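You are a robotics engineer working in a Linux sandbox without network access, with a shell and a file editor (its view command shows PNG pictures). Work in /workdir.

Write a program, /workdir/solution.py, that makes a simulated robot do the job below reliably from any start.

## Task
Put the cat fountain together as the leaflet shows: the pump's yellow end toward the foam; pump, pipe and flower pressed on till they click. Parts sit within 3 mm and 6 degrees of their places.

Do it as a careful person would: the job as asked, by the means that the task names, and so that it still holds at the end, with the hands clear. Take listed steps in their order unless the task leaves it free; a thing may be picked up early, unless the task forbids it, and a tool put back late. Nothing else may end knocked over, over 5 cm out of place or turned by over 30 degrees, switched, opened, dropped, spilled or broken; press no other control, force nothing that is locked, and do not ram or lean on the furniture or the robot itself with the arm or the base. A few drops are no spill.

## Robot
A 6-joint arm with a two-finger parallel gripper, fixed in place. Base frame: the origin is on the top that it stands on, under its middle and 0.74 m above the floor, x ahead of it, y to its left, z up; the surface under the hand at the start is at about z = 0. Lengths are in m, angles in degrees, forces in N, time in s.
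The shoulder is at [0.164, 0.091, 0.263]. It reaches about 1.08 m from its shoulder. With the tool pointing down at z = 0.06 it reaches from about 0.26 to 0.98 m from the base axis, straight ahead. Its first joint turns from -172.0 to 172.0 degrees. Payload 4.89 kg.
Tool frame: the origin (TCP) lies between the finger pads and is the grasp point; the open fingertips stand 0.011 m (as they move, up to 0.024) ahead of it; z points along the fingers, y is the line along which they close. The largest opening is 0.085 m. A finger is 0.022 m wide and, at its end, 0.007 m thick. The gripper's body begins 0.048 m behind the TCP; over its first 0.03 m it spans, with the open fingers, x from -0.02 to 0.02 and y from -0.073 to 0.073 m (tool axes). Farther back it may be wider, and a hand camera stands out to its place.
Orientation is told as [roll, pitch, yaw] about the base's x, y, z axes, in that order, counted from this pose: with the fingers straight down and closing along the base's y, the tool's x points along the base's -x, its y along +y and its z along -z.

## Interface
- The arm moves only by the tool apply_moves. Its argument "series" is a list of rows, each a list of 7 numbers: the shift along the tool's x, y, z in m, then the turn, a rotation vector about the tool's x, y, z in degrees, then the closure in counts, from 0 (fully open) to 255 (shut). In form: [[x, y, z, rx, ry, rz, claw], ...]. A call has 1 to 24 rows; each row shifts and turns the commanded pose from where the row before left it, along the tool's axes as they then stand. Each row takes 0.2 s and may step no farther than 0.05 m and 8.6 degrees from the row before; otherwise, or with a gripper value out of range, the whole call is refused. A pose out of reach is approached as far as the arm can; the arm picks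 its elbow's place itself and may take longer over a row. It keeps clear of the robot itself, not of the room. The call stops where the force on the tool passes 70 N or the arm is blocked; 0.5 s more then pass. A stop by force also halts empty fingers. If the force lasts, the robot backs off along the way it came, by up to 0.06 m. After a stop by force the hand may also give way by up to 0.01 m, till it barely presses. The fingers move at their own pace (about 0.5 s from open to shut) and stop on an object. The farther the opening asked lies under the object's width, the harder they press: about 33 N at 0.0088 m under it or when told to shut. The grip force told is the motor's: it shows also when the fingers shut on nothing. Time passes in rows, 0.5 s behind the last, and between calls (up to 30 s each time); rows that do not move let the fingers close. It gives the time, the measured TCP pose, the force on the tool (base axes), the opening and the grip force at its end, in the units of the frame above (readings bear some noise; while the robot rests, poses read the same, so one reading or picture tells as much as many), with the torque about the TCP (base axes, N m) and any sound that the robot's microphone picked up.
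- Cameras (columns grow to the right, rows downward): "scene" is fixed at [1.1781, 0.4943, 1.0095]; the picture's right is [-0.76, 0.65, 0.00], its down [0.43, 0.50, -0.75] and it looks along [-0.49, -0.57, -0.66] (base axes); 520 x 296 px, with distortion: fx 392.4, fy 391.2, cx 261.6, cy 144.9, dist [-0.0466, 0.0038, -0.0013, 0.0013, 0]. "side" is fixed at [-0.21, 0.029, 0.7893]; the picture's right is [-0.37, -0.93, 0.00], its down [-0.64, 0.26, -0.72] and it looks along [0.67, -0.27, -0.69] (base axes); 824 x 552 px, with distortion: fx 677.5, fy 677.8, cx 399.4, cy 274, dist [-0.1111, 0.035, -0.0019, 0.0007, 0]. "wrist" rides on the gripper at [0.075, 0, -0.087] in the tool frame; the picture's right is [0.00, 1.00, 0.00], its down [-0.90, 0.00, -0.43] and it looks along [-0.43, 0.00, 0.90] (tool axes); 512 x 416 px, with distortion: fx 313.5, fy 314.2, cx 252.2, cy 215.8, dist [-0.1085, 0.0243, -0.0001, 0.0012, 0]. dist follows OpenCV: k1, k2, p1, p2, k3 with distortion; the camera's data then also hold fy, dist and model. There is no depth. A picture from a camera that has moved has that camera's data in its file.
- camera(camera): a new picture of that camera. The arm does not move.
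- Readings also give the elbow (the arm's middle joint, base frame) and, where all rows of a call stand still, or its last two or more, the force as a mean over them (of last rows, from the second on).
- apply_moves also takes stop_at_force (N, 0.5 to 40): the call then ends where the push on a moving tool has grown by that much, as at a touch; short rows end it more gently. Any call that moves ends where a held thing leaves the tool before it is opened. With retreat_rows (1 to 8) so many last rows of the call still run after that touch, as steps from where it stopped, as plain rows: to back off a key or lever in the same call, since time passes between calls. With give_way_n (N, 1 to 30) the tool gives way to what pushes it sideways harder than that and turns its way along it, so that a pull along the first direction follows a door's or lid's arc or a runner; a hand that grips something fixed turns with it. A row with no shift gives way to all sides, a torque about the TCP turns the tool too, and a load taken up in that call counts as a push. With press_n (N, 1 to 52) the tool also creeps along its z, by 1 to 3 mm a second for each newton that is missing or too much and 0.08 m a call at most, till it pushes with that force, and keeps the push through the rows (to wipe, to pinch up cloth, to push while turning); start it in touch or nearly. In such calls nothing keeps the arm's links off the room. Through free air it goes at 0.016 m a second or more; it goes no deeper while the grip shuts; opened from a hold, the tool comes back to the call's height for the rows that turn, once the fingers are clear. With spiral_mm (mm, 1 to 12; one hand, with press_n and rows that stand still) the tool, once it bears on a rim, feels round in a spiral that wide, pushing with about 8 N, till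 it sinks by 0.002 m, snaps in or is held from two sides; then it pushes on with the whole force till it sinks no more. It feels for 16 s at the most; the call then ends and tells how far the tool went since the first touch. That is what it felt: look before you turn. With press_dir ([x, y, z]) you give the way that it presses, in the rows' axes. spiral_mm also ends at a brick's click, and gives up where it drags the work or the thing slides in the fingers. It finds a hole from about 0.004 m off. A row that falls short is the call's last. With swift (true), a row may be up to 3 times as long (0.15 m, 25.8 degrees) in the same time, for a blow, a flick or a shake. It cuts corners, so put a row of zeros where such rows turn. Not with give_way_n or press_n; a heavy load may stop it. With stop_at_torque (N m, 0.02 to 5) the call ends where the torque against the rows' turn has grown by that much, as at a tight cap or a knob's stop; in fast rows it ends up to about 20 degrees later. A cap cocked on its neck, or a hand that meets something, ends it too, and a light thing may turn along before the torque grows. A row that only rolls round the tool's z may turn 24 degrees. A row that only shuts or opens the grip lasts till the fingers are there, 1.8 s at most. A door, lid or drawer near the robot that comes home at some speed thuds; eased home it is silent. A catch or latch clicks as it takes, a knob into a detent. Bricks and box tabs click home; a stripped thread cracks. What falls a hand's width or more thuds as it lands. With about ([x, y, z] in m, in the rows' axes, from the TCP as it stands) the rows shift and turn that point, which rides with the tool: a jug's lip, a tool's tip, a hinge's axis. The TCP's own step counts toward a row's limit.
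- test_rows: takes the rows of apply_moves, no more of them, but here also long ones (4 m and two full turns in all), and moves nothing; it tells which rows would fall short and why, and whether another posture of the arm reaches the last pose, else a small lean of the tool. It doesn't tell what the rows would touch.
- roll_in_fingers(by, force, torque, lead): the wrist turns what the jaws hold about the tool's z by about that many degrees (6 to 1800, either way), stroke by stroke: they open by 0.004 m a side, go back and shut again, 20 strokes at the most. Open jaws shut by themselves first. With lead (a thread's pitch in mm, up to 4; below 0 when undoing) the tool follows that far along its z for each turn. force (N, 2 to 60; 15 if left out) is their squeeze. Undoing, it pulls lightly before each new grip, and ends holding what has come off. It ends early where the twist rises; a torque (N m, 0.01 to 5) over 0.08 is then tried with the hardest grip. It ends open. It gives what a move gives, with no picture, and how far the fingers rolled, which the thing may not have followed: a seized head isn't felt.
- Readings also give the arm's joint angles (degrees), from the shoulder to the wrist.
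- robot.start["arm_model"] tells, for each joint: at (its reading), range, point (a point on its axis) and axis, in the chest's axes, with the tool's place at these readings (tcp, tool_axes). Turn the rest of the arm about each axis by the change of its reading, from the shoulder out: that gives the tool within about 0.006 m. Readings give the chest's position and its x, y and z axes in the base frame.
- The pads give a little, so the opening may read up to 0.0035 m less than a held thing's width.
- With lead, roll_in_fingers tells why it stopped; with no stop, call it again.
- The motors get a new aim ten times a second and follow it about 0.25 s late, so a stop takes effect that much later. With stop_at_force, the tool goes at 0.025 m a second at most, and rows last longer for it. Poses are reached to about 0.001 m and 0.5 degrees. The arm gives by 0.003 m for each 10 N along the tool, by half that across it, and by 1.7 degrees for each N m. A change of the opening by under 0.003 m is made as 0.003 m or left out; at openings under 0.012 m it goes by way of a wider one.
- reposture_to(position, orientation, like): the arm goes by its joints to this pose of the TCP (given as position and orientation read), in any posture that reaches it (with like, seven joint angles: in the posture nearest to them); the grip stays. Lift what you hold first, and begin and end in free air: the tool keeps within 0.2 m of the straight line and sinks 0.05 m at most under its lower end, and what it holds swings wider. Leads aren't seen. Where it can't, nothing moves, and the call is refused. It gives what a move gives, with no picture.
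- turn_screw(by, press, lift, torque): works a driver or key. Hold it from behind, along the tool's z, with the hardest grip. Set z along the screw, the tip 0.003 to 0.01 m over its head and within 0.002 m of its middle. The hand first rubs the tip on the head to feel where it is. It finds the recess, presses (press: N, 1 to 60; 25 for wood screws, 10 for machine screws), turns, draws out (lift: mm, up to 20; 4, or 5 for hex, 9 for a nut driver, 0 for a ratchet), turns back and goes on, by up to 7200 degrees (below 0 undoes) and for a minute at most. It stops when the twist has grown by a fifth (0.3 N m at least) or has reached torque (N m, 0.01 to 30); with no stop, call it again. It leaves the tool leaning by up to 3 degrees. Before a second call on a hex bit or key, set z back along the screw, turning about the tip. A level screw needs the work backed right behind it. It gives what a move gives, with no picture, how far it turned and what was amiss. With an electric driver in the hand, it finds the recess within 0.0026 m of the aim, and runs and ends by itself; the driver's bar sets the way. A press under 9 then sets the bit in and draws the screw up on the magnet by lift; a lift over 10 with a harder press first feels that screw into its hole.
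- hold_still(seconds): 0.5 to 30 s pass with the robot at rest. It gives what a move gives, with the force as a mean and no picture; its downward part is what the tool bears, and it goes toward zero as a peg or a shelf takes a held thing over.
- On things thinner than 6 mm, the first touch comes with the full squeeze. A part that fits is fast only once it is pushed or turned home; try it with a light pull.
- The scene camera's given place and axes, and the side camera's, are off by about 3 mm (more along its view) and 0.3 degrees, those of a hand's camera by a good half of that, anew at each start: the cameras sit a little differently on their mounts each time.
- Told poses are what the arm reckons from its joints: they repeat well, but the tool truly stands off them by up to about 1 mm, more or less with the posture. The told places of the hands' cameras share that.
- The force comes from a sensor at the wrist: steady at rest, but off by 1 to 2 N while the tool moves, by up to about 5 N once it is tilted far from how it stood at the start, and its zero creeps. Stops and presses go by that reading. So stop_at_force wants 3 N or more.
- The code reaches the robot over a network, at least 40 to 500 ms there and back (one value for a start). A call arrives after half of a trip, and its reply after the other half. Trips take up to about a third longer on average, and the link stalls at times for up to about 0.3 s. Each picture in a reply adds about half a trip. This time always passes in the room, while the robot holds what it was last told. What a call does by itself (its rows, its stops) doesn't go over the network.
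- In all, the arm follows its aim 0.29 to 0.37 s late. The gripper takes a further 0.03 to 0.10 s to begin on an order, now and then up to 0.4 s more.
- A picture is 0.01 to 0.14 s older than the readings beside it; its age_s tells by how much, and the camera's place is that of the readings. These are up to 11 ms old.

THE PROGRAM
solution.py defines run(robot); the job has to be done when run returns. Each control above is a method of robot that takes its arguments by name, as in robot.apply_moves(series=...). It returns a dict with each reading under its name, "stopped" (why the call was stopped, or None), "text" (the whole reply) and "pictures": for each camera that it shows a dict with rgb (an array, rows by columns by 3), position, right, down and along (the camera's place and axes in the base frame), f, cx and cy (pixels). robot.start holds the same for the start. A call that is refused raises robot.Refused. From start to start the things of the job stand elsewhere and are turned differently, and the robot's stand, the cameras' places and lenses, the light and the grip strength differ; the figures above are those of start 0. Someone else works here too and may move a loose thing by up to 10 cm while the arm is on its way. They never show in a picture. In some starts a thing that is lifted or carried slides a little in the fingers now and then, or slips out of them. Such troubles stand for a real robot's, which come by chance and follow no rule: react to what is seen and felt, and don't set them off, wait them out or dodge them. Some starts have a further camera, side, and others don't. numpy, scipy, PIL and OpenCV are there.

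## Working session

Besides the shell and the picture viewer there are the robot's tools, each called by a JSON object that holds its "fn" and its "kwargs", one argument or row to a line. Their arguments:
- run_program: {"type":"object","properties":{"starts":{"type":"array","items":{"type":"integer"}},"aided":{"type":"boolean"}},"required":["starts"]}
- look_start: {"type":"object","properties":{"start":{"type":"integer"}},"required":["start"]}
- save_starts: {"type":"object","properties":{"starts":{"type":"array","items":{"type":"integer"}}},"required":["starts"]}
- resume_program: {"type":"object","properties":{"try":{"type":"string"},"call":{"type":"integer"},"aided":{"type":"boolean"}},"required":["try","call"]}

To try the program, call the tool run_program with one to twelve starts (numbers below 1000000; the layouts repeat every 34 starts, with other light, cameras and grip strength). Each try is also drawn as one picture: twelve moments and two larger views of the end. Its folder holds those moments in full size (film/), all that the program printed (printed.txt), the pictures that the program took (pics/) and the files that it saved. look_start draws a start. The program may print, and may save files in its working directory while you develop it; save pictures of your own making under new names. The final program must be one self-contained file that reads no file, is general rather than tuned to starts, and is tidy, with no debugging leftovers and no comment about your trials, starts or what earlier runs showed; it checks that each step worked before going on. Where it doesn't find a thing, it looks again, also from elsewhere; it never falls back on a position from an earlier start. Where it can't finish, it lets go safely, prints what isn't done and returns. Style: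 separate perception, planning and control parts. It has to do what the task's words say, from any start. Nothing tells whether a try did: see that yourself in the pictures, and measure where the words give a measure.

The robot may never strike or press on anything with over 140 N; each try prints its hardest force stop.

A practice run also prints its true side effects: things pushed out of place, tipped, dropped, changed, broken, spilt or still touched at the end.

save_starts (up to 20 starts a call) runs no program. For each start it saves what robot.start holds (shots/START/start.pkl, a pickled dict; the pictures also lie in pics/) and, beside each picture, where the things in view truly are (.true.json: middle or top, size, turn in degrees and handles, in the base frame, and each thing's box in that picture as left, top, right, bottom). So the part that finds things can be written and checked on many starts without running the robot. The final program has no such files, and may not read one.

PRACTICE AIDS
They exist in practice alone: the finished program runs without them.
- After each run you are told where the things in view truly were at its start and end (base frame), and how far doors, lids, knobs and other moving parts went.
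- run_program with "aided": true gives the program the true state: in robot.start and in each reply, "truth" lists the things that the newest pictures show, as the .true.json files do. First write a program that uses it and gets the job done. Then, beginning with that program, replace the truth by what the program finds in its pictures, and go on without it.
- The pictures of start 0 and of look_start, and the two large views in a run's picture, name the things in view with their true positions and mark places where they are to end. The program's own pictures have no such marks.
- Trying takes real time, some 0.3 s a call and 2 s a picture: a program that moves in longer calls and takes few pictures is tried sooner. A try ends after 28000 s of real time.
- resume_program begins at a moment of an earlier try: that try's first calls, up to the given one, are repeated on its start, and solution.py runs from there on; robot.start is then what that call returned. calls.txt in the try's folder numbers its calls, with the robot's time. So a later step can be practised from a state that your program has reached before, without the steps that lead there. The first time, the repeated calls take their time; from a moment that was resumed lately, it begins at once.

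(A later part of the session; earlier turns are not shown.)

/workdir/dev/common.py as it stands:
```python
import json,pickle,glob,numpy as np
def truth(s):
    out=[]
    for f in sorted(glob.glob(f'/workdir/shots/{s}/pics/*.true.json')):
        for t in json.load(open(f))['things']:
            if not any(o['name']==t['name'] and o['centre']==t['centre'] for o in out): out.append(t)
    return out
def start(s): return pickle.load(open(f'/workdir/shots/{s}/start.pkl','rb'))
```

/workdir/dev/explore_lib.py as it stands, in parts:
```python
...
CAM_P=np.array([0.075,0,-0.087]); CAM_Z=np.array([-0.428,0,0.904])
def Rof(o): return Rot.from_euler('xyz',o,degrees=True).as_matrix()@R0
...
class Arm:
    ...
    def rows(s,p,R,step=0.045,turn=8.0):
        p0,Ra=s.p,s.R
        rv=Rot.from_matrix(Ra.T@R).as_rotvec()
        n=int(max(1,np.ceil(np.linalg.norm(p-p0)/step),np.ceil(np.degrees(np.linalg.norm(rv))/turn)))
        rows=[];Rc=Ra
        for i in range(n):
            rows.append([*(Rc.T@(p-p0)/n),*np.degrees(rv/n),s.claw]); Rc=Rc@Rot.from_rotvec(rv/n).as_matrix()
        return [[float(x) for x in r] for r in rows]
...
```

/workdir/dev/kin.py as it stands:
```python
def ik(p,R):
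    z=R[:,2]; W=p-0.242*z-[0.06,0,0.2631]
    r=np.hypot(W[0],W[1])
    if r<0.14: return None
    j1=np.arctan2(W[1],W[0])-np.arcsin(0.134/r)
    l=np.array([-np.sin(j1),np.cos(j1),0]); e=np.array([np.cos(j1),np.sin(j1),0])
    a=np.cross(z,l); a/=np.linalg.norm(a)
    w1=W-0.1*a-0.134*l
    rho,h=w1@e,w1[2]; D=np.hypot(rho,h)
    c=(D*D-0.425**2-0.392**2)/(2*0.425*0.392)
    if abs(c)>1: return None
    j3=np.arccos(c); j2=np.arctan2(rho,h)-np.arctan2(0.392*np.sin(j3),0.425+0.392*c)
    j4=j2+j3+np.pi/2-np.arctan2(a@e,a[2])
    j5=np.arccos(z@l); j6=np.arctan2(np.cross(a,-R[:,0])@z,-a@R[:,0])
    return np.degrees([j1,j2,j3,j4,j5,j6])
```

{"fn": "run_program", "kwargs": {
  "starts": [17],
  "aided": true
}}

```text
start 17: the program ran to its end; ended at 302 s after 524 calls; force stops 0; side effects: none; picture: runs/006_start17/film.png
truly, at the start (base frame, m): fountain bowl middle [0.516, -0.23, 0.035], turned -84.0 degrees; foam strainer middle [0.768, -0.535, 0.014], turned -58.0 degrees; filter holder middle [0.306, -0.207, 0.015], turned -168.0 degrees; carbon filter middle [0.593, -0.424, 0.008], turned 116.0 degrees; carbon filter middle [0.369, -0.44, 0.008], turned -60.0 degrees; drinking dish middle [0.849, -0.297, 0.017], turned -69.0 degrees; fountain pump middle [0.686, -0.201, 0.02], turned 84.0 degrees; riser pipe middle [0.115, -0.479, 0.011], turned 62.0 degrees; flower spout middle [0.228, -0.415, 0.014], turned -44.0 degrees
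truly, at the end (base frame, m): fountain bowl middle [0.516, -0.23, 0.035], turned -84.0 degrees; foam strainer middle [0.768, -0.535, 0.014], turned -58.0 degrees; filter holder middle [0.306, -0.207, 0.015], turned -168.0 degrees; carbon filter middle [0.593, -0.424, 0.008], turned 116.0 degrees; carbon filter middle [0.369, -0.44, 0.008], turned -60.0 degrees; drinking dish middle [0.849, -0.297, 0.017], turned -69.0 degrees; fountain pump middle [0.686, -0.201, 0.02], turned 84.0 degrees; riser pipe middle [0.115, -0.479, 0.011], turned 62.0 degrees; flower spout middle [0.228, -0.415, 0.014], turned -44.0 degrees
[0.1263, -0.4794, 0.0591] [-0.1, 0.0, -3.4] None [-0.4, -0.3, 0.4] [-98.2, 25.2, 0.0, 126.9, 152.3, 90.0, -94.8] [] 259.1
go [ 0.121  -0.47    0.0596] -> [0.1209, -0.4702, 0.0601] [-0.1, 0.0, 56.3] None [0.1, -0.7, 1.0] [-99.1, 24.3, 0.0, 128.4, 152.7, 89.9, -155.4] [] 261.6
go [ 0.1133 -0.4642  0.1138] -> [0.1132, -0.4643, 0.1144] [-0.1, 0.1, -83.2] None [0.5, -0.2, 0.4] [-100.1, 15.7, 0.0, 127.8, 143.5, 90.1, -16.8] [] 266.2
go [ 0.1043 -0.4802  0.0596] -> [0.1043, -0.4808, 0.0588] [-0.3, 0.0, -173.7] None [0.1, -0.2, 0.8] [-100.8, 25.2, 0.0, 126.8, 151.7, 90.1, 72.9] [] 269.6
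go [ 0.1119 -0.4686  0.0596] -> [0.1117, -0.4681, 0.0597] [0.0, 0.1, 106.7] None [-0.1, -0.5, 1.0] [-100.2, 24.1, 0.0, 129.0, 153.1, 89.9, 153.0] [] 272.5
go [ 0.085  -0.4824  0.0705] -> [0.0988, -0.4751, 0.0654] [-4.5, 12.2, 144.3] None [-0.3, -0.3, 1.2] [-108.6, 23.1, 0.0, 130.5, 152.9, 77.0, 106.6] [] 274.7
go [ 0.1126 -0.4584  0.0744] -> [0.1125, -0.4581, 0.0749] [0.2, -19.8, -83.2] None [-0.3, -0.5, -0.4] [-104.4, 23.6, 0.0, 143.2, 185.2, 82.8, -20.0] [] 279.0
go [ 0.1125 -0.4581  0.25  ] -> [0.1137, -0.4573, 0.2495] [-0.1, -19.7, -83.3] None [-0.4, -0.1, 0.1] [-103.9, -6.8, 0.0, 134.5, 146.1, 83.3, -19.6] [] 280.8
go [ 0.42 -0.3   0.25] -> [0.4191, -0.3008, 0.2504] [0.0, -0.1, -0.1] None [-0.1, 0.1, 0.7] [-56.6, 1.2, 0.0, 118.7, 120.0, 89.9, -56.5] [] 283.8
go [ 0.42 -0.3   0.25] -> [0.4199, -0.3001, 0.2504] [-0.1, 50.0, 0.1] None [-1.1, 0.5, -2.8] [-41.2, 25.3, 0.0, 91.1, 74.7, 120.4, -29.5] [] 286.0
go [ 0.42 -0.3   0.25] -> [0.4201, -0.3005, 0.2499] [0.0, 0.3, -0.1] None [0.1, -0.1, 0.8] [-56.3, 1.4, 0.0, 118.5, 119.8, 90.3, -56.2] [] 288.3
go [0.42 0.   0.25] -> [0.4195, 0.0003, 0.2497] [-0.1, -0.1, -0.2] None [0.0, -0.3, 0.6] [-21.8, -15.7, 0.0, 133.1, 117.6, 90.0, -21.6] [] 290.5
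go [0.42 0.   0.25] -> [0.4206, 0.0001, 0.2505] [0.0, 49.9, 0.2] None [-1.0, 0.3, -3.1] [-14.1, 16.4, 0.0, 102.4, 69.8, 100.9, -9.3] [] 292.9
go [0.42 0.   0.25] -> [0.4202, 0.0005, 0.2503] [0.1, -0.1, 0.0] None [0.3, -0.4, 0.2] [-21.8, -15.6, 0.0, 133.0, 117.4, 89.9, -21.8] [] 295.6
go [0.42 0.3  0.25] -> [0.4202, 0.3002, 0.2491] [0.0, -0.1, 0.0] None [0.1, -0.2, 0.5] [23.2, 1.4, 0.0, 118.8, 120.2, 90.1, 23.3] [] 297.8
go [0.42 0.3  0.25] -> [0.4209, 0.2999, 0.2502] [0.2, 50.2, 0.2] None [-1.0, -0.1, -3.3] [16.3, 26.1, 0.0, 88.6, 65.7, 77.5, 10.5] [] 299.9
go [0.42 0.3  0.25] -> [0.4192, 0.2997, 0.2504] [0.0, 0.0, 0.0] None [-0.2, -0.2, 0.4] [23.2, 1.1, 0.0, 118.8, 119.9, 90.0, 23.2] [] 302.3
```

```bash
cd /workdir; head -3 runs/006_start17/printed.txt; cat dev/explore_lib.py dev/kin.py > dev/exl.py; cd dev; cat > selfcol.py <<'E'
from exl import *
import re
D=pickle.load(open('../runs/006_start17/selfcol.pkl','rb'))
def segd(a,b,c,d):
    t=np.linspace(0,1,25)[:,None]
    return np.linalg.norm((a+(b-a)*t)[:,None]-(c+(d-c)*t)[None],axis=2).min()
def caps(p,R):
    q=np.radians(ik(p,R)); j1,j2,j3=q[:3]
    l=np.array([-np.sin(j1),np.cos(j1),0]); e=np.array([np.cos(j1),np.sin(j1),0]); Z=np.array([0,0,1.])
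    S=np.array([0.06,0,0.2631]); u=e*np.sin(j2)+Z*np.cos(j2); f=e*np.sin(j2+j3)+Z*np.cos(j2+j3)
    E=S+0.425*u; W1=E+0.392*f; z=R[:,2]; W=p-0.242*z; a=np.cross(z,l); a/=np.linalg.norm(a)
    return dict(sh=(S-0.1*Z,S+0.02*Z,.06),sh2=(S+0.038*l,S+0.158*l,.06),ua=(S+.138*l,S+.138*l+.4*u,.05),
      fa=(E+.007*l+0.01*f,E+.007*l+.39*f,.038),w1=(W1-0.013*l,W1+.127*l,.04),w2=(W-0.11*a,W+0.01*a,.04),w3=(W-0.02*z,W+0.1*z,.04),gr=(W+.1*z,W+0.17*z,.04),
      base=(S*[1,1,0]+0.1*Z,S-0.1*Z,.075))
from collections import Counter
why=Counter(); rows=[]
for way,text in D:
    m=re.search(r'\(row (\d+): ([^;]*);',text)
    k=int(m.group(1))-1 if m else len(way); why[m.group(2) if m else 'ok']+=1
    if k<4 or k>=len(way): continue
    if ik(*way[k]) is None: continue
    o=[]
    for i in (k-1,k):
        c=caps(*way[i]); ds={(A,B):segd(*c[A][:2],*c[B][:2])-c[A][2]-c[B][2] for A in('sh','sh2','ua','base') for B in ('fa','w1','w2','w3','gr')}
        kk=min(ds,key=ds.get); o.append((kk,ds[kk]))
    p,R=way[k]
    rows.append((round(o[1][1],3),round(o[0][1],3),o[1][0],m.group(2)[:22],np.round(ik(p,R)).tolist(),np.round(p,2).tolist(),np.round(p+R@CAM_P,2).tolist()))
print(why)
rows.sort()
for r in rows[:6]+rows[6::8]+rows[-25:]: print(*r)
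print(np.percentile([r[1] for r in rows],[0,2,10,50,90]))
E
python3 selfcol.py
```

```text
go [0.5  0.   0.25] -> [0.5, 0.0005, 0.2502] [-0.2, 0.0, 0.0] None [-0.2, -0.1, -0.1] [-17.6, -2.8, 0.0, 122.7, 120.0, 90.2, -17.6] [] 1.4
[-17.6, -2.8, 0.0, 122.7, 120.0, 90.2, -17.6] [-17.55562583  -2.7872383  122.70355922 119.97664745  90.19068488
 -17.55572622]
Counter({"the arm would meet the robot's body": 333, 'joint 6 at its end (1 is at the shoulder)': 9, 'ok': 8})
0.004 0.026 ('sh2', 'gr') the arm would meet the [-10.0, -58.0, 150.0, 82.0, 93.0, -176.0] [0.17, 0.1, 0.22] [0.26, 0.09, 0.29]
0.009 0.025 ('sh2', 'gr') the arm would meet the [-115.0, -32.0, 145.0, 74.0, 98.0, 12.0] [0.12, -0.1, 0.22] [0.15, -0.11, 0.33]
0.014 0.033 ('ua', 'w2') the arm would meet the [31.0, 11.0, 163.0, 168.0, 98.0, -17.0] [0.17, 0.19, 0.04] [0.13, 0.15, 0.14]
0.015 0.033 ('sh2', 'gr') the arm would meet the [-56.0, -38.0, 146.0, 78.0, 91.0, -173.0] [0.21, 0.01, 0.22] [0.26, -0.09, 0.26]
0.015 0.033 ('ua', 'w2') the arm would meet the [-31.0, 17.0, 163.0, 173.0, 96.0, 69.0] [0.28, -0.01, 0.02] [0.31, 0.07, 0.11]
0.016 0.034 ('ua', 'w2') the arm would meet the [-38.0, 9.0, 163.0, 162.0, 92.0, -120.0] [0.28, -0.01, 0.04] [0.28, -0.09, 0.12]
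0.017 0.035 ('base', 'w1') the arm would meet the [10.0, 52.0, 160.0, 245.0, 113.0, 100.0] [0.38, 0.09, 0.06] [0.35, 0.19, 0.11]
0.018 0.037 ('ua', 'w2') the arm would meet the [-71.0, 10.0, 162.0, 163.0, 94.0, -39.0] [0.23, -0.14, 0.04] [0.18, -0.11, 0.14]
0.021 0.04 ('ua', 'w2') the arm would meet the [-95.0, 20.0, 162.0, 179.0, 99.0, 125.0] [0.13, -0.22, 0.02] [0.2, -0.28, 0.1]
0.023 0.038 ('sh2', 'gr') the arm would meet the [-107.0, -21.0, 153.0, 92.0, 89.0, -164.0] [0.17, -0.1, 0.15] [0.12, -0.2, 0.17]
0.024 0.039 ('sh', 'w1') the arm would meet the [-94.0, -29.0, 161.0, 141.0, 85.0, -142.0] [0.2, -0.23, 0.15] [0.14, -0.27, 0.24]
0.024 0.043 ('ua', 'w2') the arm would meet the [-55.0, 22.0, 162.0, 183.0, 90.0, -12.0] [0.3, -0.12, 0.02] [0.25, -0.06, 0.11]
0.024 0.043 ('ua', 'w2') the arm would meet the [38.0, 22.0, 162.0, 183.0, 90.0, -46.0] [0.16, 0.25, 0.02] [0.15, 0.18, 0.11]
0.025 0.043 ('ua', 'w2') the arm would meet the [-25.0, 15.0, 161.0, 177.0, 90.0, -134.0] [0.33, 0.02, 0.04] [0.35, -0.05, 0.13]
0.026 0.042 ('sh', 'w1') the arm would meet the [12.0, -17.0, 161.0, 137.0, 84.0, -175.0] [0.19, 0.19, 0.1] [0.28, 0.2, 0.17]
0.027 0.043 ('sh2', 'w2') the arm would meet the [-92.0, 26.0, 161.0, 194.0, 71.0, -107.0] [0.27, -0.27, 0.04] [0.17, -0.28, 0.1]
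0.028 0.043 ('ua', 'w2') the arm would meet the [-94.0, -11.0, 161.0, 149.0, 90.0, -29.0] [0.18, -0.22, 0.1] [0.15, -0.16, 0.19]
0.028 0.043 ('ua', 'w2') the arm would meet the [-17.0, -11.0, 161.0, 149.0, 90.0, -49.0] [0.3, 0.07, 0.1] [0.24, 0.03, 0.19]
0.029 0.041 ('ua', 'w2') the arm would meet the [-98.0, 33.0, 161.0, 156.0, 46.0, 40.0] [0.34, -0.15, 0.04] [0.32, -0.16, 0.15]
0.029 0.043 ('ua', 'w2') the arm would meet the [-18.0, 7.0, 161.0, 168.0, 90.0, -106.0] [0.32, 0.05, 0.06] [0.32, -0.02, 0.15]
0.03 0.043 ('base', 'w1') the arm would meet the [-88.0, 41.0, 161.0, 231.0, 96.0, 150.0] [0.18, -0.33, 0.06] [0.23, -0.35, 0.16]
0.03 0.043 ('ua', 'w2') the arm would meet the [-5.0, 16.0, 161.0, 157.0, 55.0, 31.0] [0.25, 0.26, 0.06] [0.22, 0.24, 0.17]
0.031 0.043 ('sh', 'w1') the arm would meet the [-28.0, -38.0, 160.0, 122.0, 90.0, 24.0] [0.28, 0.04, 0.15] [0.23, 0.1, 0.24]
0.031 0.044 ('sh2', 'gr') the arm would meet the [-124.0, -59.0, 152.0, 93.0, 90.0, 33.0] [0.1, -0.18, 0.22] [0.17, -0.15, 0.31]
0.032 0.043 ('ua', 'w2') the arm would meet the [-8.0, 13.0, 160.0, 154.0, 90.0, -31.0] [0.23, 0.11, 0.02] [0.19, 0.08, 0.13]
0.033 0.043 ('sh2', 'w2') the arm would meet the [41.0, 16.0, 160.0, 194.0, 115.0, 123.0] [0.27, 0.22, 0.1] [0.22, 0.31, 0.16]
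0.034 0.043 ('ua', 'w2') the arm would meet the [-41.0, 2.0, 160.0, 145.0, 102.0, -156.0] [0.24, -0.04, 0.06] [0.3, -0.11, 0.13]
0.035 0.043 ('sh2', 'gr') the arm would meet the [-89.0, -40.0, 158.0, 104.0, 104.0, -154.0] [0.14, -0.11, 0.15] [0.13, -0.2, 0.22]
0.036 0.043 ('ua', 'w2') the arm would meet the [-98.0, 8.0, 160.0, 184.0, 78.0, 45.0] [0.2, -0.33, 0.1] [0.24, -0.25, 0.18]
0.037 0.043 ('ua', 'w2') the arm would meet the [-44.0, 1.0, 160.0, 131.0, 96.0, 22.0] [0.21, 0.0, 0.06] [0.22, 0.04, 0.17]
0.038 0.043 ('sh2', 'w2') the arm would meet the [50.0, 26.0, 160.0, 205.0, 96.0, 119.0] [0.18, 0.32, 0.06] [0.13, 0.37, 0.15]
0.04 0.043 ('sh', 'w1') joint 6 at its end (1  [-44.0, -13.0, 159.0, 132.0, 76.0, -179.0] [0.31, 0.03, 0.1] [0.36, -0.05, 0.16]
0.043 0.043 ('sh', 'w1') the arm would meet the [-60.0, -12.0, 159.0, 122.0, 107.0, 36.0] [0.17, -0.07, 0.1] [0.22, -0.02, 0.19]
0.043 0.043 ('ua', 'fa') the arm would meet the [-30.0, -8.0, 156.0, 109.0, 95.0, 92.0] [0.18, 0.06, 0.1] [0.26, 0.11, 0.16]
0.043 0.043 ('ua', 'fa') the arm would meet the [44.0, 18.0, 158.0, 152.0, 108.0, 27.0] [0.13, 0.15, 0.02] [0.07, 0.17, 0.12]
0.043 0.044 ('ua', 'fa') the arm would meet the [-99.0, -33.0, 155.0, 102.0, 92.0, 107.0] [0.16, -0.13, 0.15] [0.23, -0.19, 0.22]
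0.043 0.044 ('ua', 'fa') the arm would meet the [42.0, -19.0, 154.0, 105.0, 117.0, -54.0] [0.13, 0.09, 0.15] [0.15, 0.09, 0.26]
0.044 0.044 ('ua', 'fa') the arm would meet the [-110.0, -12.0, 146.0, 106.0, 78.0, 94.0] [0.18, -0.23, 0.15] [0.21, -0.29, 0.24]
0.044 0.044 ('ua', 'fa') the arm would meet the [-92.0, -50.0, 150.0, 94.0, 98.0, -9.0] [0.16, -0.14, 0.22] [0.16, -0.07, 0.32]
0.044 0.044 ('ua', 'fa') the arm would meet the [-85.0, 26.0, 136.0, 124.0, 103.0, -119.0] [0.16, -0.23, 0.02] [0.13, -0.32, 0.08]
0.044 0.044 ('ua', 'fa') the arm would meet the [-75.0, 12.0, 145.0, 103.0, 106.0, -101.0] [0.16, -0.09, 0.1] [0.13, -0.19, 0.15]
0.044 0.044 ('ua', 'fa') the arm would meet the [-56.0, -45.0, 148.0, 94.0, 93.0, 106.0] [0.24, -0.05, 0.22] [0.32, -0.03, 0.3]
0.044 0.044 ('ua', 'fa') the arm would meet the [-38.0, 11.0, 151.0, 116.0, 125.0, 135.0] [0.16, -0.09, 0.1] [0.27, -0.05, 0.09]
0.044 0.044 ('ua', 'fa') the arm would meet the [-13.0, -47.0, 148.0, 92.0, 91.0, -119.0] [0.22, 0.1, 0.22] [0.25, 0.02, 0.3]
0.044 0.044 ('ua', 'fa') the arm would meet the [10.0, 10.0, 148.0, 105.0, 107.0, 109.0] [0.15, 0.08, 0.1] [0.19, 0.18, 0.12]
0.044 0.044 ('ua', 'fa') the arm would meet the [34.0, 27.0, 143.0, 122.0, 120.0, 139.0] [0.19, 0.11, 0.04] [0.2, 0.22, 0.03]
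0.044 0.044 ('ua', 'fa') the arm would meet the [44.0, 18.0, 147.0, 127.0, 103.0, 26.0] [0.13, 0.17, 0.04] [0.09, 0.21, 0.14]
0.044 0.045 ('ua', 'fa') the arm would meet the [-100.0, 32.0, 132.0, 110.0, 83.0, -134.0] [0.19, -0.22, 0.02] [0.11, -0.3, 0.03]
0.044 0.044 ('ua', 'fa') the arm would meet the [13.0, -26.0, 153.0, 100.0, 102.0, -125.0] [0.14, 0.11, 0.15] [0.23, 0.08, 0.22]
0.044 0.044 ('ua', 'fa') the arm would meet the [14.0, 22.0, 143.0, 111.0, 103.0, 138.0] [0.16, 0.11, 0.06] [0.24, 0.2, 0.06]
0.044 0.044 ('ua', 'fa') the arm would meet the [20.0, 10.0, 148.0, 104.0, 107.0, -158.0] [0.13, 0.09, 0.1] [0.24, 0.13, 0.1]
0.044 0.044 ('ua', 'fa') the arm would meet the [21.0, -15.0, 143.0, 81.0, 123.0, 95.0] [0.17, 0.04, 0.22] [0.16, 0.16, 0.24]
0.044 0.044 ('ua', 'fa') the arm would meet the [21.0, 11.0, 150.0, 114.0, 124.0, 135.0] [0.19, 0.05, 0.1] [0.21, 0.16, 0.09]
0.044 0.044 ('ua', 'fa') the arm would meet the [22.0, 17.0, 150.0, 128.0, 101.0, -141.0] [0.16, 0.14, 0.04] [0.27, 0.15, 0.08]
0.044 0.044 ('ua', 'fa') the arm would meet the [34.0, 27.0, 143.0, 122.0, 120.0, 139.0] [0.19, 0.11, 0.04] [0.2, 0.22, 0.03]
0.044 0.044 ('ua', 'fa') the arm would meet the [35.0, -23.0, 141.0, 111.0, 97.0, 107.0] [0.2, 0.23, 0.22] [0.18, 0.31, 0.29]
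0.044 0.044 ('ua', 'fa') the arm would meet the [36.0, -24.0, 143.0, 119.0, 90.0, 146.0] [0.2, 0.27, 0.22] [0.23, 0.34, 0.31]
0.044 0.044 ('ua', 'fa') the arm would meet the [36.0, 22.0, 147.0, 130.0, 99.0, 38.0] [0.13, 0.17, 0.02] [0.1, 0.22, 0.12]
0.044 0.044 ('ua', 'fa') the arm would meet the [37.0, -23.0, 140.0, 109.0, 95.0, 134.0] [0.19, 0.24, 0.22] [0.2, 0.33, 0.29]
0.044 0.044 ('ua', 'fa') the arm would meet the [41.0, -20.0, 141.0, 121.0, 90.0, -117.0] [0.19, 0.29, 0.22] [0.26, 0.26, 0.31]
0.044 0.044 ('ua', 'fa') the arm would meet the [42.0, -20.0, 141.0, 121.0, 90.0, 120.0] [0.19, 0.29, 0.22] [0.17, 0.37, 0.31]
0.044 0.044 ('ua', 'fa') the arm would meet the [42.0, -19.0, 141.0, 114.0, 109.0, 9.0] [0.22, 0.22, 0.22] [0.14, 0.21, 0.31]
0.044 0.044 ('ua', 'fa') the arm would meet the [44.0, 18.0, 147.0, 127.0, 103.0, 26.0] [0.13, 0.17, 0.04] [0.09, 0.21, 0.14]
0.044 0.044 ('ua', 'fa') the arm would meet the [50.0, -19.0, 142.0, 129.0, 81.0, -123.0] [0.13, 0.35, 0.22] [0.21, 0.33, 0.3]
0.044 0.044 ('ua', 'fa') the arm would meet the [51.0, -20.0, 141.0, 121.0, 90.0, -104.0] [0.14, 0.31, 0.22] [0.21, 0.28, 0.31]
0.044 0.044 ('ua', 'fa') the arm would meet the [58.0, -17.0, 138.0, 97.0, 109.0, 119.0] [0.13, 0.21, 0.22] [0.08, 0.3, 0.26]
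0.044 0.044 ('ua', 'fa') the arm would meet the [60.0, 25.0, 147.0, 134.0, 133.0, 126.0] [0.19, 0.16, 0.06] [0.12, 0.25, 0.05]
0.044 0.044 ('ua', 'fa') the arm would meet the [79.0, -14.0, 140.0, 100.0, 122.0, -89.0] [0.1, 0.22, 0.22] [0.12, 0.26, 0.32]
0.044 0.044 ('ua', 'fa') the arm would meet the [79.0, 31.0, 149.0, 135.0, 125.0, 55.0] [0.09, 0.15, 0.02] [-0.01, 0.16, 0.08]
0.044 0.045 ('ua', 'fa') the arm would meet the [-111.0, 32.0, 132.0, 110.0, 78.0, -60.0] [0.16, -0.25, 0.02] [0.07, -0.26, 0.1]
0.044 0.045 ('ua', 'fa') the arm would meet the [-100.0, 32.0, 132.0, 110.0, 83.0, -134.0] [0.19, -0.22, 0.02] [0.11, -0.3, 0.03]
0.044 0.045 ('ua', 'fa') the arm would meet the [-79.0, 31.0, 133.0, 118.0, 124.0, 81.0] [0.11, -0.25, 0.04] [0.22, -0.24, 0.07]
0.045 0.045 ('ua', 'fa') the arm would meet the [-82.0, 32.0, 126.0, 105.0, 106.0, -138.0] [0.16, -0.23, 0.04] [0.15, -0.35, 0.05]
[0.025 0.035 0.04  0.043 0.044]
```

```bash
cd /workdir/dev; cat > vis.py <<'E'
import cv2,numpy as np,pickle
def load(path,cam='wrist'):
    d=pickle.load(open(path,'rb')); return d['pictures'][cam]
def proj(c,P):
    P=np.atleast_2d(P)-c['position']; x=P@c['right']/(P@c['along']); y=P@c['down']/(P@c['along'])
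    k1,k2,p1,p2,k3=c['dist']; r2=x*x+y*y; s=1+k1*r2+k2*r2*r2
    return np.c_[c['cx']+c['f']*(x*s+2*p1*x*y+p2*(r2+2*x*x)),c['cy']+c['fy']*(y*s+p1*(r2+2*y*y)+2*p2*x*y)]
def ray(c,uv):
    K=np.array([[c['f'],0,c['cx']],[0,c['fy'],c['cy']],[0,0,1]])
    n=cv2.undistortPoints(np.array(uv,float).reshape(-1,1,2),K,np.array(c['dist'],float)).reshape(-1,2)
    return n[:,:1]*c['right']+n[:,1:]*c['down']+c['along']
def onz(c,uv,z):
    d=ray(c,uv); return c['position']+d*((z-c['position'][2])/d[:,2])[:,None]
def tri(obs):
    A=np.zeros((3,3));b=np.zeros(3)
    for c,uv in obs:
        d=ray(c,uv)[0]; d/=np.linalg.norm(d); M=np.eye(3)-np.outer(d,d); A+=M; b+=M@c['position']
    return np.linalg.solve(A,b)
def gam(im,g=0.7): return np.clip(255*(im/255.)**g,0,255).astype(np.uint8)
def grid(ims,n):
    ims=list(ims)
    h=max(i.shape[0] for i in ims); w=max(i.shape[1] for i in ims)
    ims=[cv2.copyMakeBorder(i,0,h-i.shape[0],0,w-i.shape[1],0) for i in ims]
    while len(ims)%n: ims.append(np.zeros_like(ims[0]))
    return np.vstack([np.hstack(ims[i:i+n]) for i in range(0,len(ims),n)])
def save(name,rgb): cv2.imwrite('/workdir/dev/'+name+'.png',rgb[:,:,::-1])
E
python3 -c "
from vis import *
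from common import *
ims=[gam(load(f'../runs/006_start17/plate{i}.pkl')['rgb'],0.5) for i in range(3)]
def box(c,f=1):
    im=gam(c['rgb'],0.5); im=cv2.resize(im,None,fx=f,fy=f)
    for z in (0.06,0.1):
        P=np.array([[-.14,-.16,z],[.14,-.16,z],[.14,.16,z],[-.14,.16,z]])
        cv2.polylines(im,[(proj(c,P)*f).astype(np.int32)],True,(255,0,0),1)
    return im
ims+= [box(start(s)['pictures']['scene']) for s in (2,8,18,9,10,27)]
save('a',grid(ims,3))
"
```

```text
(no output)
```

View /workdir/dev/a.png

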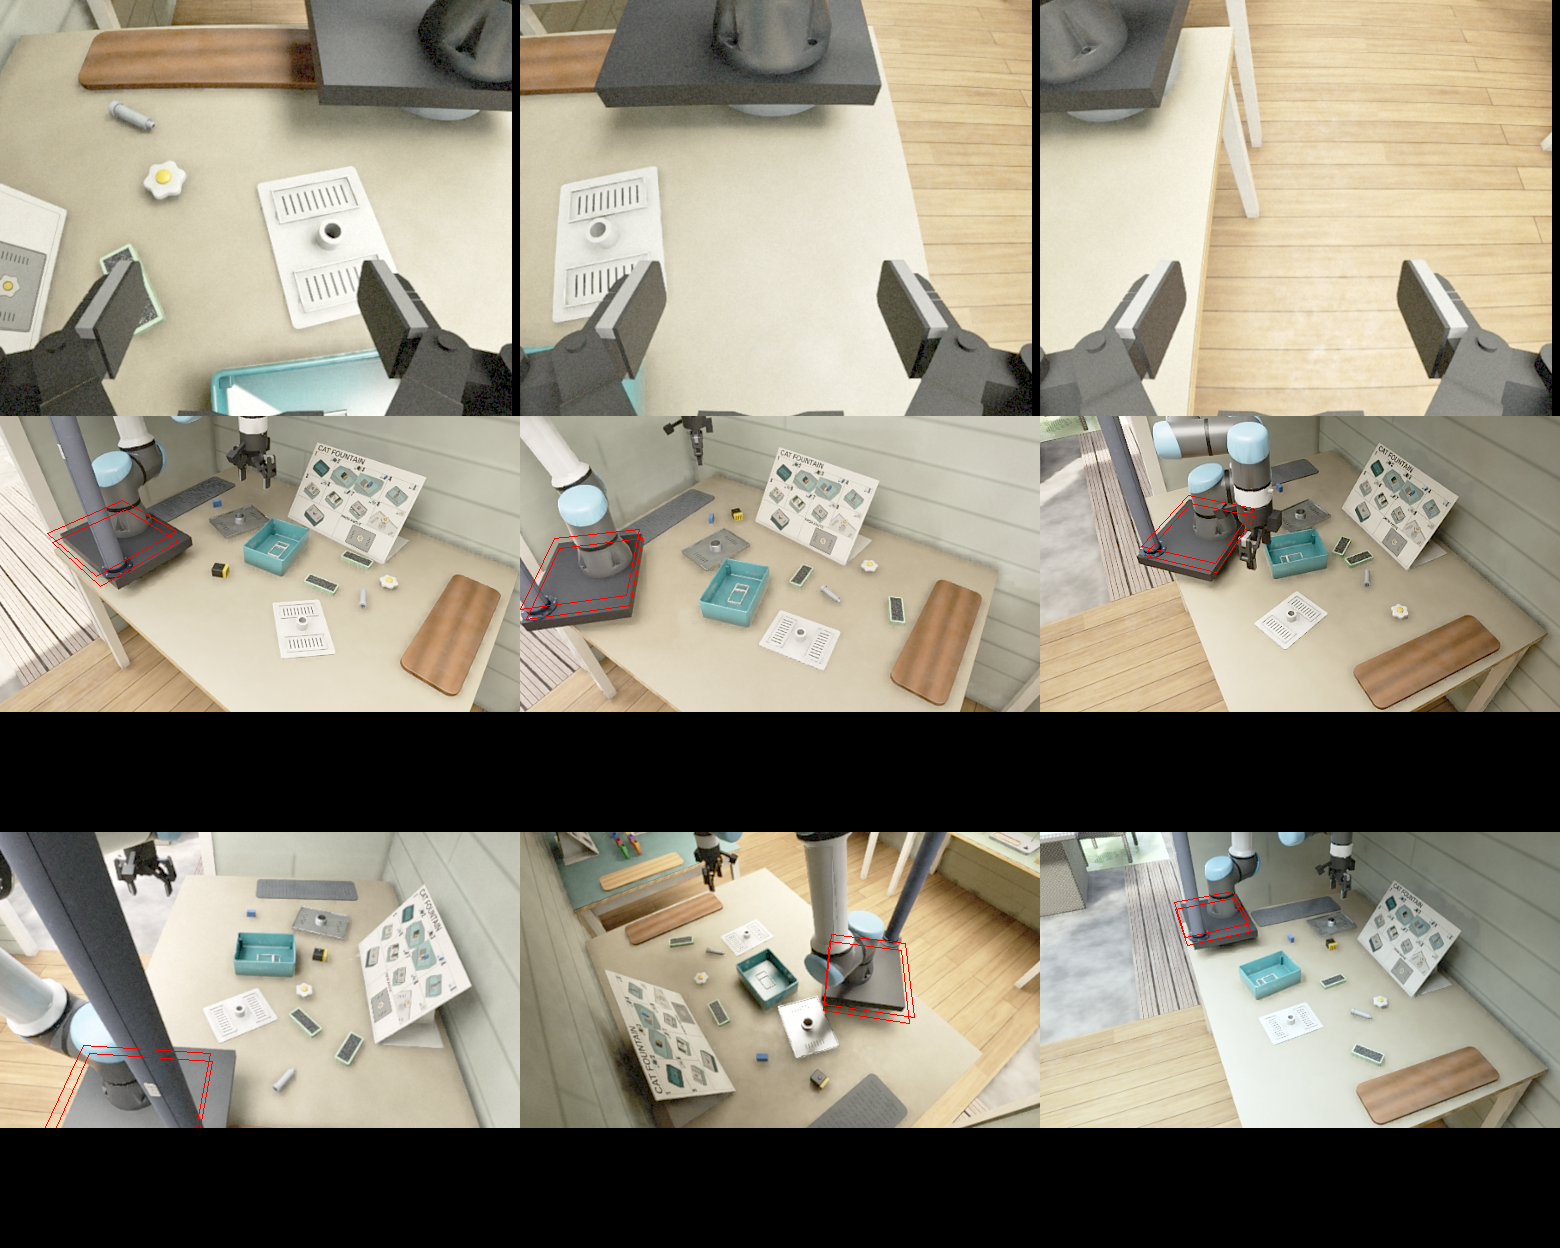

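```bash
cd /workdir/dev; python3 -c "
from vis import *
from common import *
C=[load(f'../runs/006_start17/plate{i}.pkl') for i in range(3)]
print(tri([(C[0],(318,86)),(C[1],(77,88))]),tri([(C[0],(319,102)),(C[1],(84,106))]),tri([(C[2],(123,88)),(C[1],(360,87))]),tri([(C[2],(120,105)),(C[1],(354,104))]))
S={s:start(s)['pictures']['scene'] for s in (2,8,18,10,27)}
print('pole',onz(S[2],(117,568-416),0.1),onz(S[8],(538-520,607-416),0.1),onz(S[18],(1152-1040,549-416),0.1),onz(S[27],(1198-1040,936-832),0.1))
print('rear',onz(S[2],(55,540-416),0.1),onz(S[2],(115,585-416),0.1))
for n in ('bowl','dish','holder'): pass
B=(136,110,376,320)
def cr(n,i,f=1.3):
    im=gam(load(f'../runs/006_start17/{n}_{i}.pkl')['rgb'],0.8)[B[1]:B[3],B[0]:B[2]]
    return cv2.resize(im,None,fx=f,fy=f,interpolation=cv2.INTER_CUBIC)
save('a',grid([cr(n,i) for n in ('pump','spout','pipe','holder','dish') for i in (0,1,2,5,8)],5))
"
cat >> selfcol.py <<'E'
print('=====')
def boxd(P,lo,hi): return np.linalg.norm(np.maximum(0,np.maximum(lo-P,P-hi)),axis=-1).min()
def clear(p,R):
    c=caps(p,R); t=np.linspace(0,1,12)[:,None]; lo=np.array([-.14,-.21,.07]); hi=np.array([.14,.12,.1])
    c['cam']=(p+R@[0.075,-0.0,-0.095],p+R@[0.075,0.0,-0.095],0.025)
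    c['fing']=(p+R@[0,-0.05,-0.05],p+R@[0,0.05,-0.05],0.02)
    c['tip']=(p+R@[0,-0.043,0.0],p+R@[0,0.043,0.0],0.012)
    c['el']=(c['fa'][0],c['ua'][1],0.06)
    c['pole']=(np.array([-.1,-.17,0.1]),np.array([-.1,-.17,1.1]),0.03)
    ds={('plate',B):boxd(c[B][0]+(c[B][1]-c[B][0])*t,lo,hi)-c[B][2] for B in('w1','w2','w3','gr','cam','fing','tip')}
    ds.update({(A,B):segd(*c[A][:2],*c[B][:2])-c[A][2]-c[B][2] for A in('sh','sh2','ua','base') for B in ('w1','w2','w3','gr','cam','fing','tip')})
    ds.update({('pole',B):segd(*c['pole'][:2],*c[B][:2])-c['pole'][2]-c[B][2] for B in ('el','ua','fa','w1')})
    k=min(ds,key=ds.get); return k,round(ds[k],3)
res=[]
for way,text in D:
    m=re.search(r'\(row (\d+): ([^;]*);',text)
    k=int(m.group(1))-1 if m else len(way)
    if k<4 or k>=len(way) or ik(*way[k]) is None or 'joint' in m.group(2): continue
    a,b=clear(*way[k-1]),clear(*way[k]); res.append((b[1],a[1],b[0],np.round(ik(*way[k])).tolist()))
res.sort()
import collections
g=collections.defaultdict(list)
for r in res: g[r[2]].append(r)
for k,v in g.items(): print(k,len(v),'fail',np.percentile([r[0] for r in v],[0,50,90,100]),'ok',np.percentile([r[1] for r in v],[0,50,100]))
for r in res[-12:]: print(r)
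E
python3 selfcol.py | sed -n '/=====/,$p'
```

```text
[ 0.13905926 -0.22154559  0.09077355] [ 0.14989768 -0.21814216  0.07264677] [0.13178087 0.13474179 0.08350519] [0.14699441 0.12876479 0.06928188]
pole [[-0.08346614 -0.17423108  0.1       ]] [[-0.09128663 -0.16032075  0.1       ]] [[-0.09699037 -0.16033807  0.1       ]] [[-0.08862296 -0.16614226  0.1       ]]
rear [[-0.14056818  0.10197025  0.1       ]] [[-0.1246276  -0.23255328  0.1       ]]
=====
('plate', 'gr') 7 fail [-0.02  -0.002  0.009  0.012] ok [-0.003  0.01   0.021]
('plate', 'fing') 30 fail [-0.016   0.008   0.0151  0.025 ] ok [-0.002  0.02   0.037]
('pole', 'el') 17 fail [-0.014  0.007  0.019  0.024] ok [-0.002  0.029  0.043]
('plate', 'tip') 67 fail [-0.012   0.007   0.0208  0.032 ] ok [-0.012  0.019  0.048]
('sh2', 'cam') 20 fail [-0.006   0.0075  0.0214  0.029 ] ok [0.007 0.024 0.044]
('sh2', 'tip') 12 fail [-0.004   0.012   0.0195  0.024 ] ok [0.008 0.029 0.042]
('base', 'cam') 1 fail [-0.002 -0.002 -0.002 -0.002] ok [0.012 0.012 0.012]
('plate', 'cam') 5 fail [-0.002   0.003   0.0132  0.018 ] ok [0.009 0.012 0.029]
('base', 'tip') 17 fail [0.    0.01  0.02  0.025] ok [0.016 0.026 0.042]
('sh2', 'fing') 22 fail [0.002  0.016  0.0229 0.027 ] ok [0.004 0.036 0.051]
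('sh2', 'gr') 3 fail [0.004  0.025  0.0298 0.031 ] ok [0.026 0.046 0.054]
('pole', 'w1') 2 fail [0.012  0.013  0.0138 0.014 ] ok [0.019  0.0195 0.02  ]
('sh', 'tip') 2 fail [0.014 0.019 0.023 0.024] ok [0.031  0.0355 0.04  ]
('ua', 'w2') 73 fail [0.014 0.028 0.035 0.038] ok [0.033 0.044 0.055]
('base', 'w1') 13 fail [0.017  0.03   0.0336 0.049 ] ok [0.035 0.046 0.064]
('sh2', 'w2') 15 fail [0.021  0.029  0.0376 0.039 ] ok [0.039 0.048 0.058]
('sh', 'w1') 20 fail [0.022 0.031 0.035 0.038] ok [0.037 0.044 0.053]
('pole', 'fa') 1 fail [0.023 0.023 0.023 0.023] ok [0.029 0.029 0.029]
('plate', 'w1') 1 fail [0.032 0.032 0.032 0.032] ok [0.037 0.037 0.037]
(np.float64(0.036), np.float64(0.051), ('ua', 'w2'), [-19.0, 11.0, 160.0, 144.0, 75.0, -36.0])
(np.float64(0.036), np.float64(0.053), ('ua', 'w2'), [-20.0, 1.0, 160.0, 142.0, 98.0, -70.0])
(np.float64(0.036), np.float64(0.053), ('ua', 'w2'), [-20.0, 1.0, 160.0, 142.0, 99.0, 114.0])
(np.float64(0.036), np.float64(0.053), ('ua', 'w2'), [8.0, 1.0, 160.0, 142.0, 98.0, -28.0])
(np.float64(0.036), np.float64(0.054), ('ua', 'w2'), [-98.0, 8.0, 160.0, 184.0, 78.0, 45.0])
(np.float64(0.037), np.float64(0.053), ('ua', 'w2'), [10.0, 13.0, 160.0, 184.0, 118.0, 20.0])
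(np.float64(0.037), np.float64(0.056), ('sh2', 'w2'), [30.0, 24.0, 160.0, 214.0, 94.0, -153.0])
(np.float64(0.038), np.float64(0.053), ('sh', 'w1'), [-18.0, -15.0, 159.0, 136.0, 86.0, 121.0])
(np.float64(0.038), np.float64(0.055), ('ua', 'w2'), [2.0, 8.0, 159.0, 147.0, 91.0, -53.0])
(np.float64(0.038), np.float64(0.057), ('sh2', 'w2'), [50.0, 26.0, 160.0, 205.0, 96.0, 119.0])
(np.float64(0.039), np.float64(0.058), ('sh2', 'w2'), [-12.0, 29.0, 160.0, 199.0, 73.0, -40.0])
(np.float64(0.049), np.float64(0.064), ('base', 'w1'), [-7.0, 57.0, 152.0, 216.0, 145.0, 70.0])
```

View /workdir/dev/a.png

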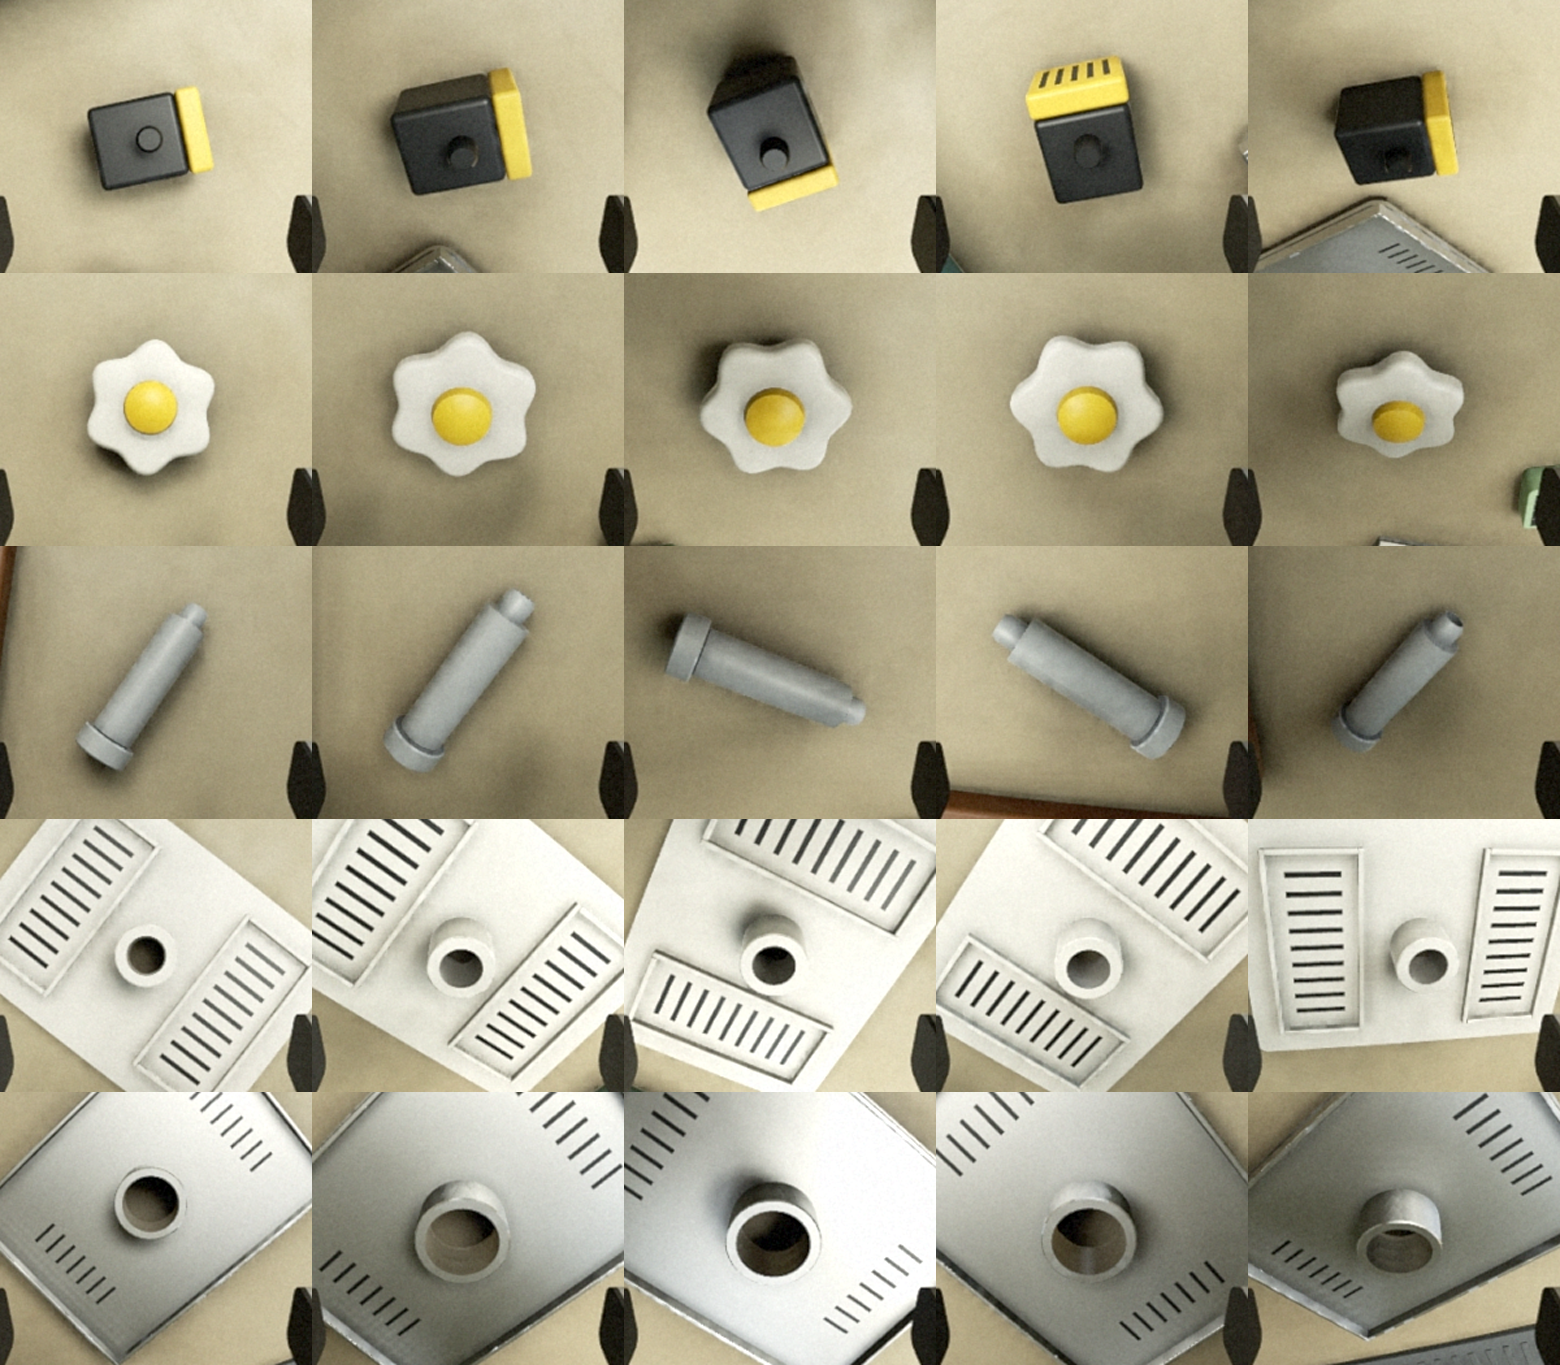

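```bash
cd /workdir/dev; cat > rect.py <<'E'
from vis import *
from common import *
from exl import Rof
T={t['name'].split()[1]:t for t in truth(17) if not(t['name']=='carbon filter' and t['centre'][0]>0.5)}
def rect(n,i,z,hx,hy,s=4000):
    c=load(f'../runs/006_start17/{n}_{i}.pkl'); t=T[n]; a=np.radians(t['yaw'])
    X,Y=np.meshgrid(np.arange(-hx*s,hx*s)/s,-np.arange(-hy*s,hy*s)/s)
    P=np.c_[t['centre'][0]+X.ravel()*np.cos(a)-Y.ravel()*np.sin(a),t['centre'][1]+X.ravel()*np.sin(a)+Y.ravel()*np.cos(a),np.full(X.size,z)]
    uv=proj(c,P).astype(np.float32).reshape(*X.shape,2)
    im=gam(cv2.remap(c['rgb'],uv,None,cv2.INTER_CUBIC),0.8)
    for x in np.arange(-0.1,0.101,0.01):
        for y in np.arange(-0.1,0.101,0.01): cv2.circle(im,(int(round((x+hx)*s)),int(round((y+hy)*s))),2 if abs(x)+abs(y)<1e-6 else 1,(255,0,0),-1)
    return im
if __name__=='__main__':
    save('a',grid([rect('bowl',0,0.008,0.1,0.075),rect('bowl',0,0.07,0.105,0.08),rect('holder',0,0.004,0.1,0.075),rect('dish',0,0.012,0.105,0.08)],2))
    save('b',grid([rect('pump',0,0.032,0.04,0.04,6000),rect('spout',0,0.02,0.04,0.04,6000),rect('pipe',0,0.011,0.045,0.04,6000),rect('filter',0,0.016,0.04,0.055,6000),rect('holder',0,0.03,0.04,0.04,6000),rect('dish',0,0.034,0.04,0.04,6000)],3))
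    M=[]
    for s in range(34):
        d=start(s); c=d['pictures']['wrist']; R=Rof(d['orientation'])
        M.append(np.r_[R.T@(c['position']-d['position']),R.T@c['along'],R.T@c['right'],c['f'],c['fy'],c['cx'],c['cy'],c['dist'][:2]])
    np.set_printoptions(suppress=True,precision=5,linewidth=150); print(np.mean(M,0),np.std(M,0))
E
python3 rect.py
```

```text
[  0.07509   0.       -0.08782  -0.4303   -0.00009   0.90268   0.00011   1.        0.00016 313.5     314.2     252.2     215.8      -0.1085
   0.0243 ] [0.00028 0.00023 0.00021 0.00082 0.00096 0.00039 0.00094 0.      0.00093 0.      0.      0.      0.      0.      0.     ]
```

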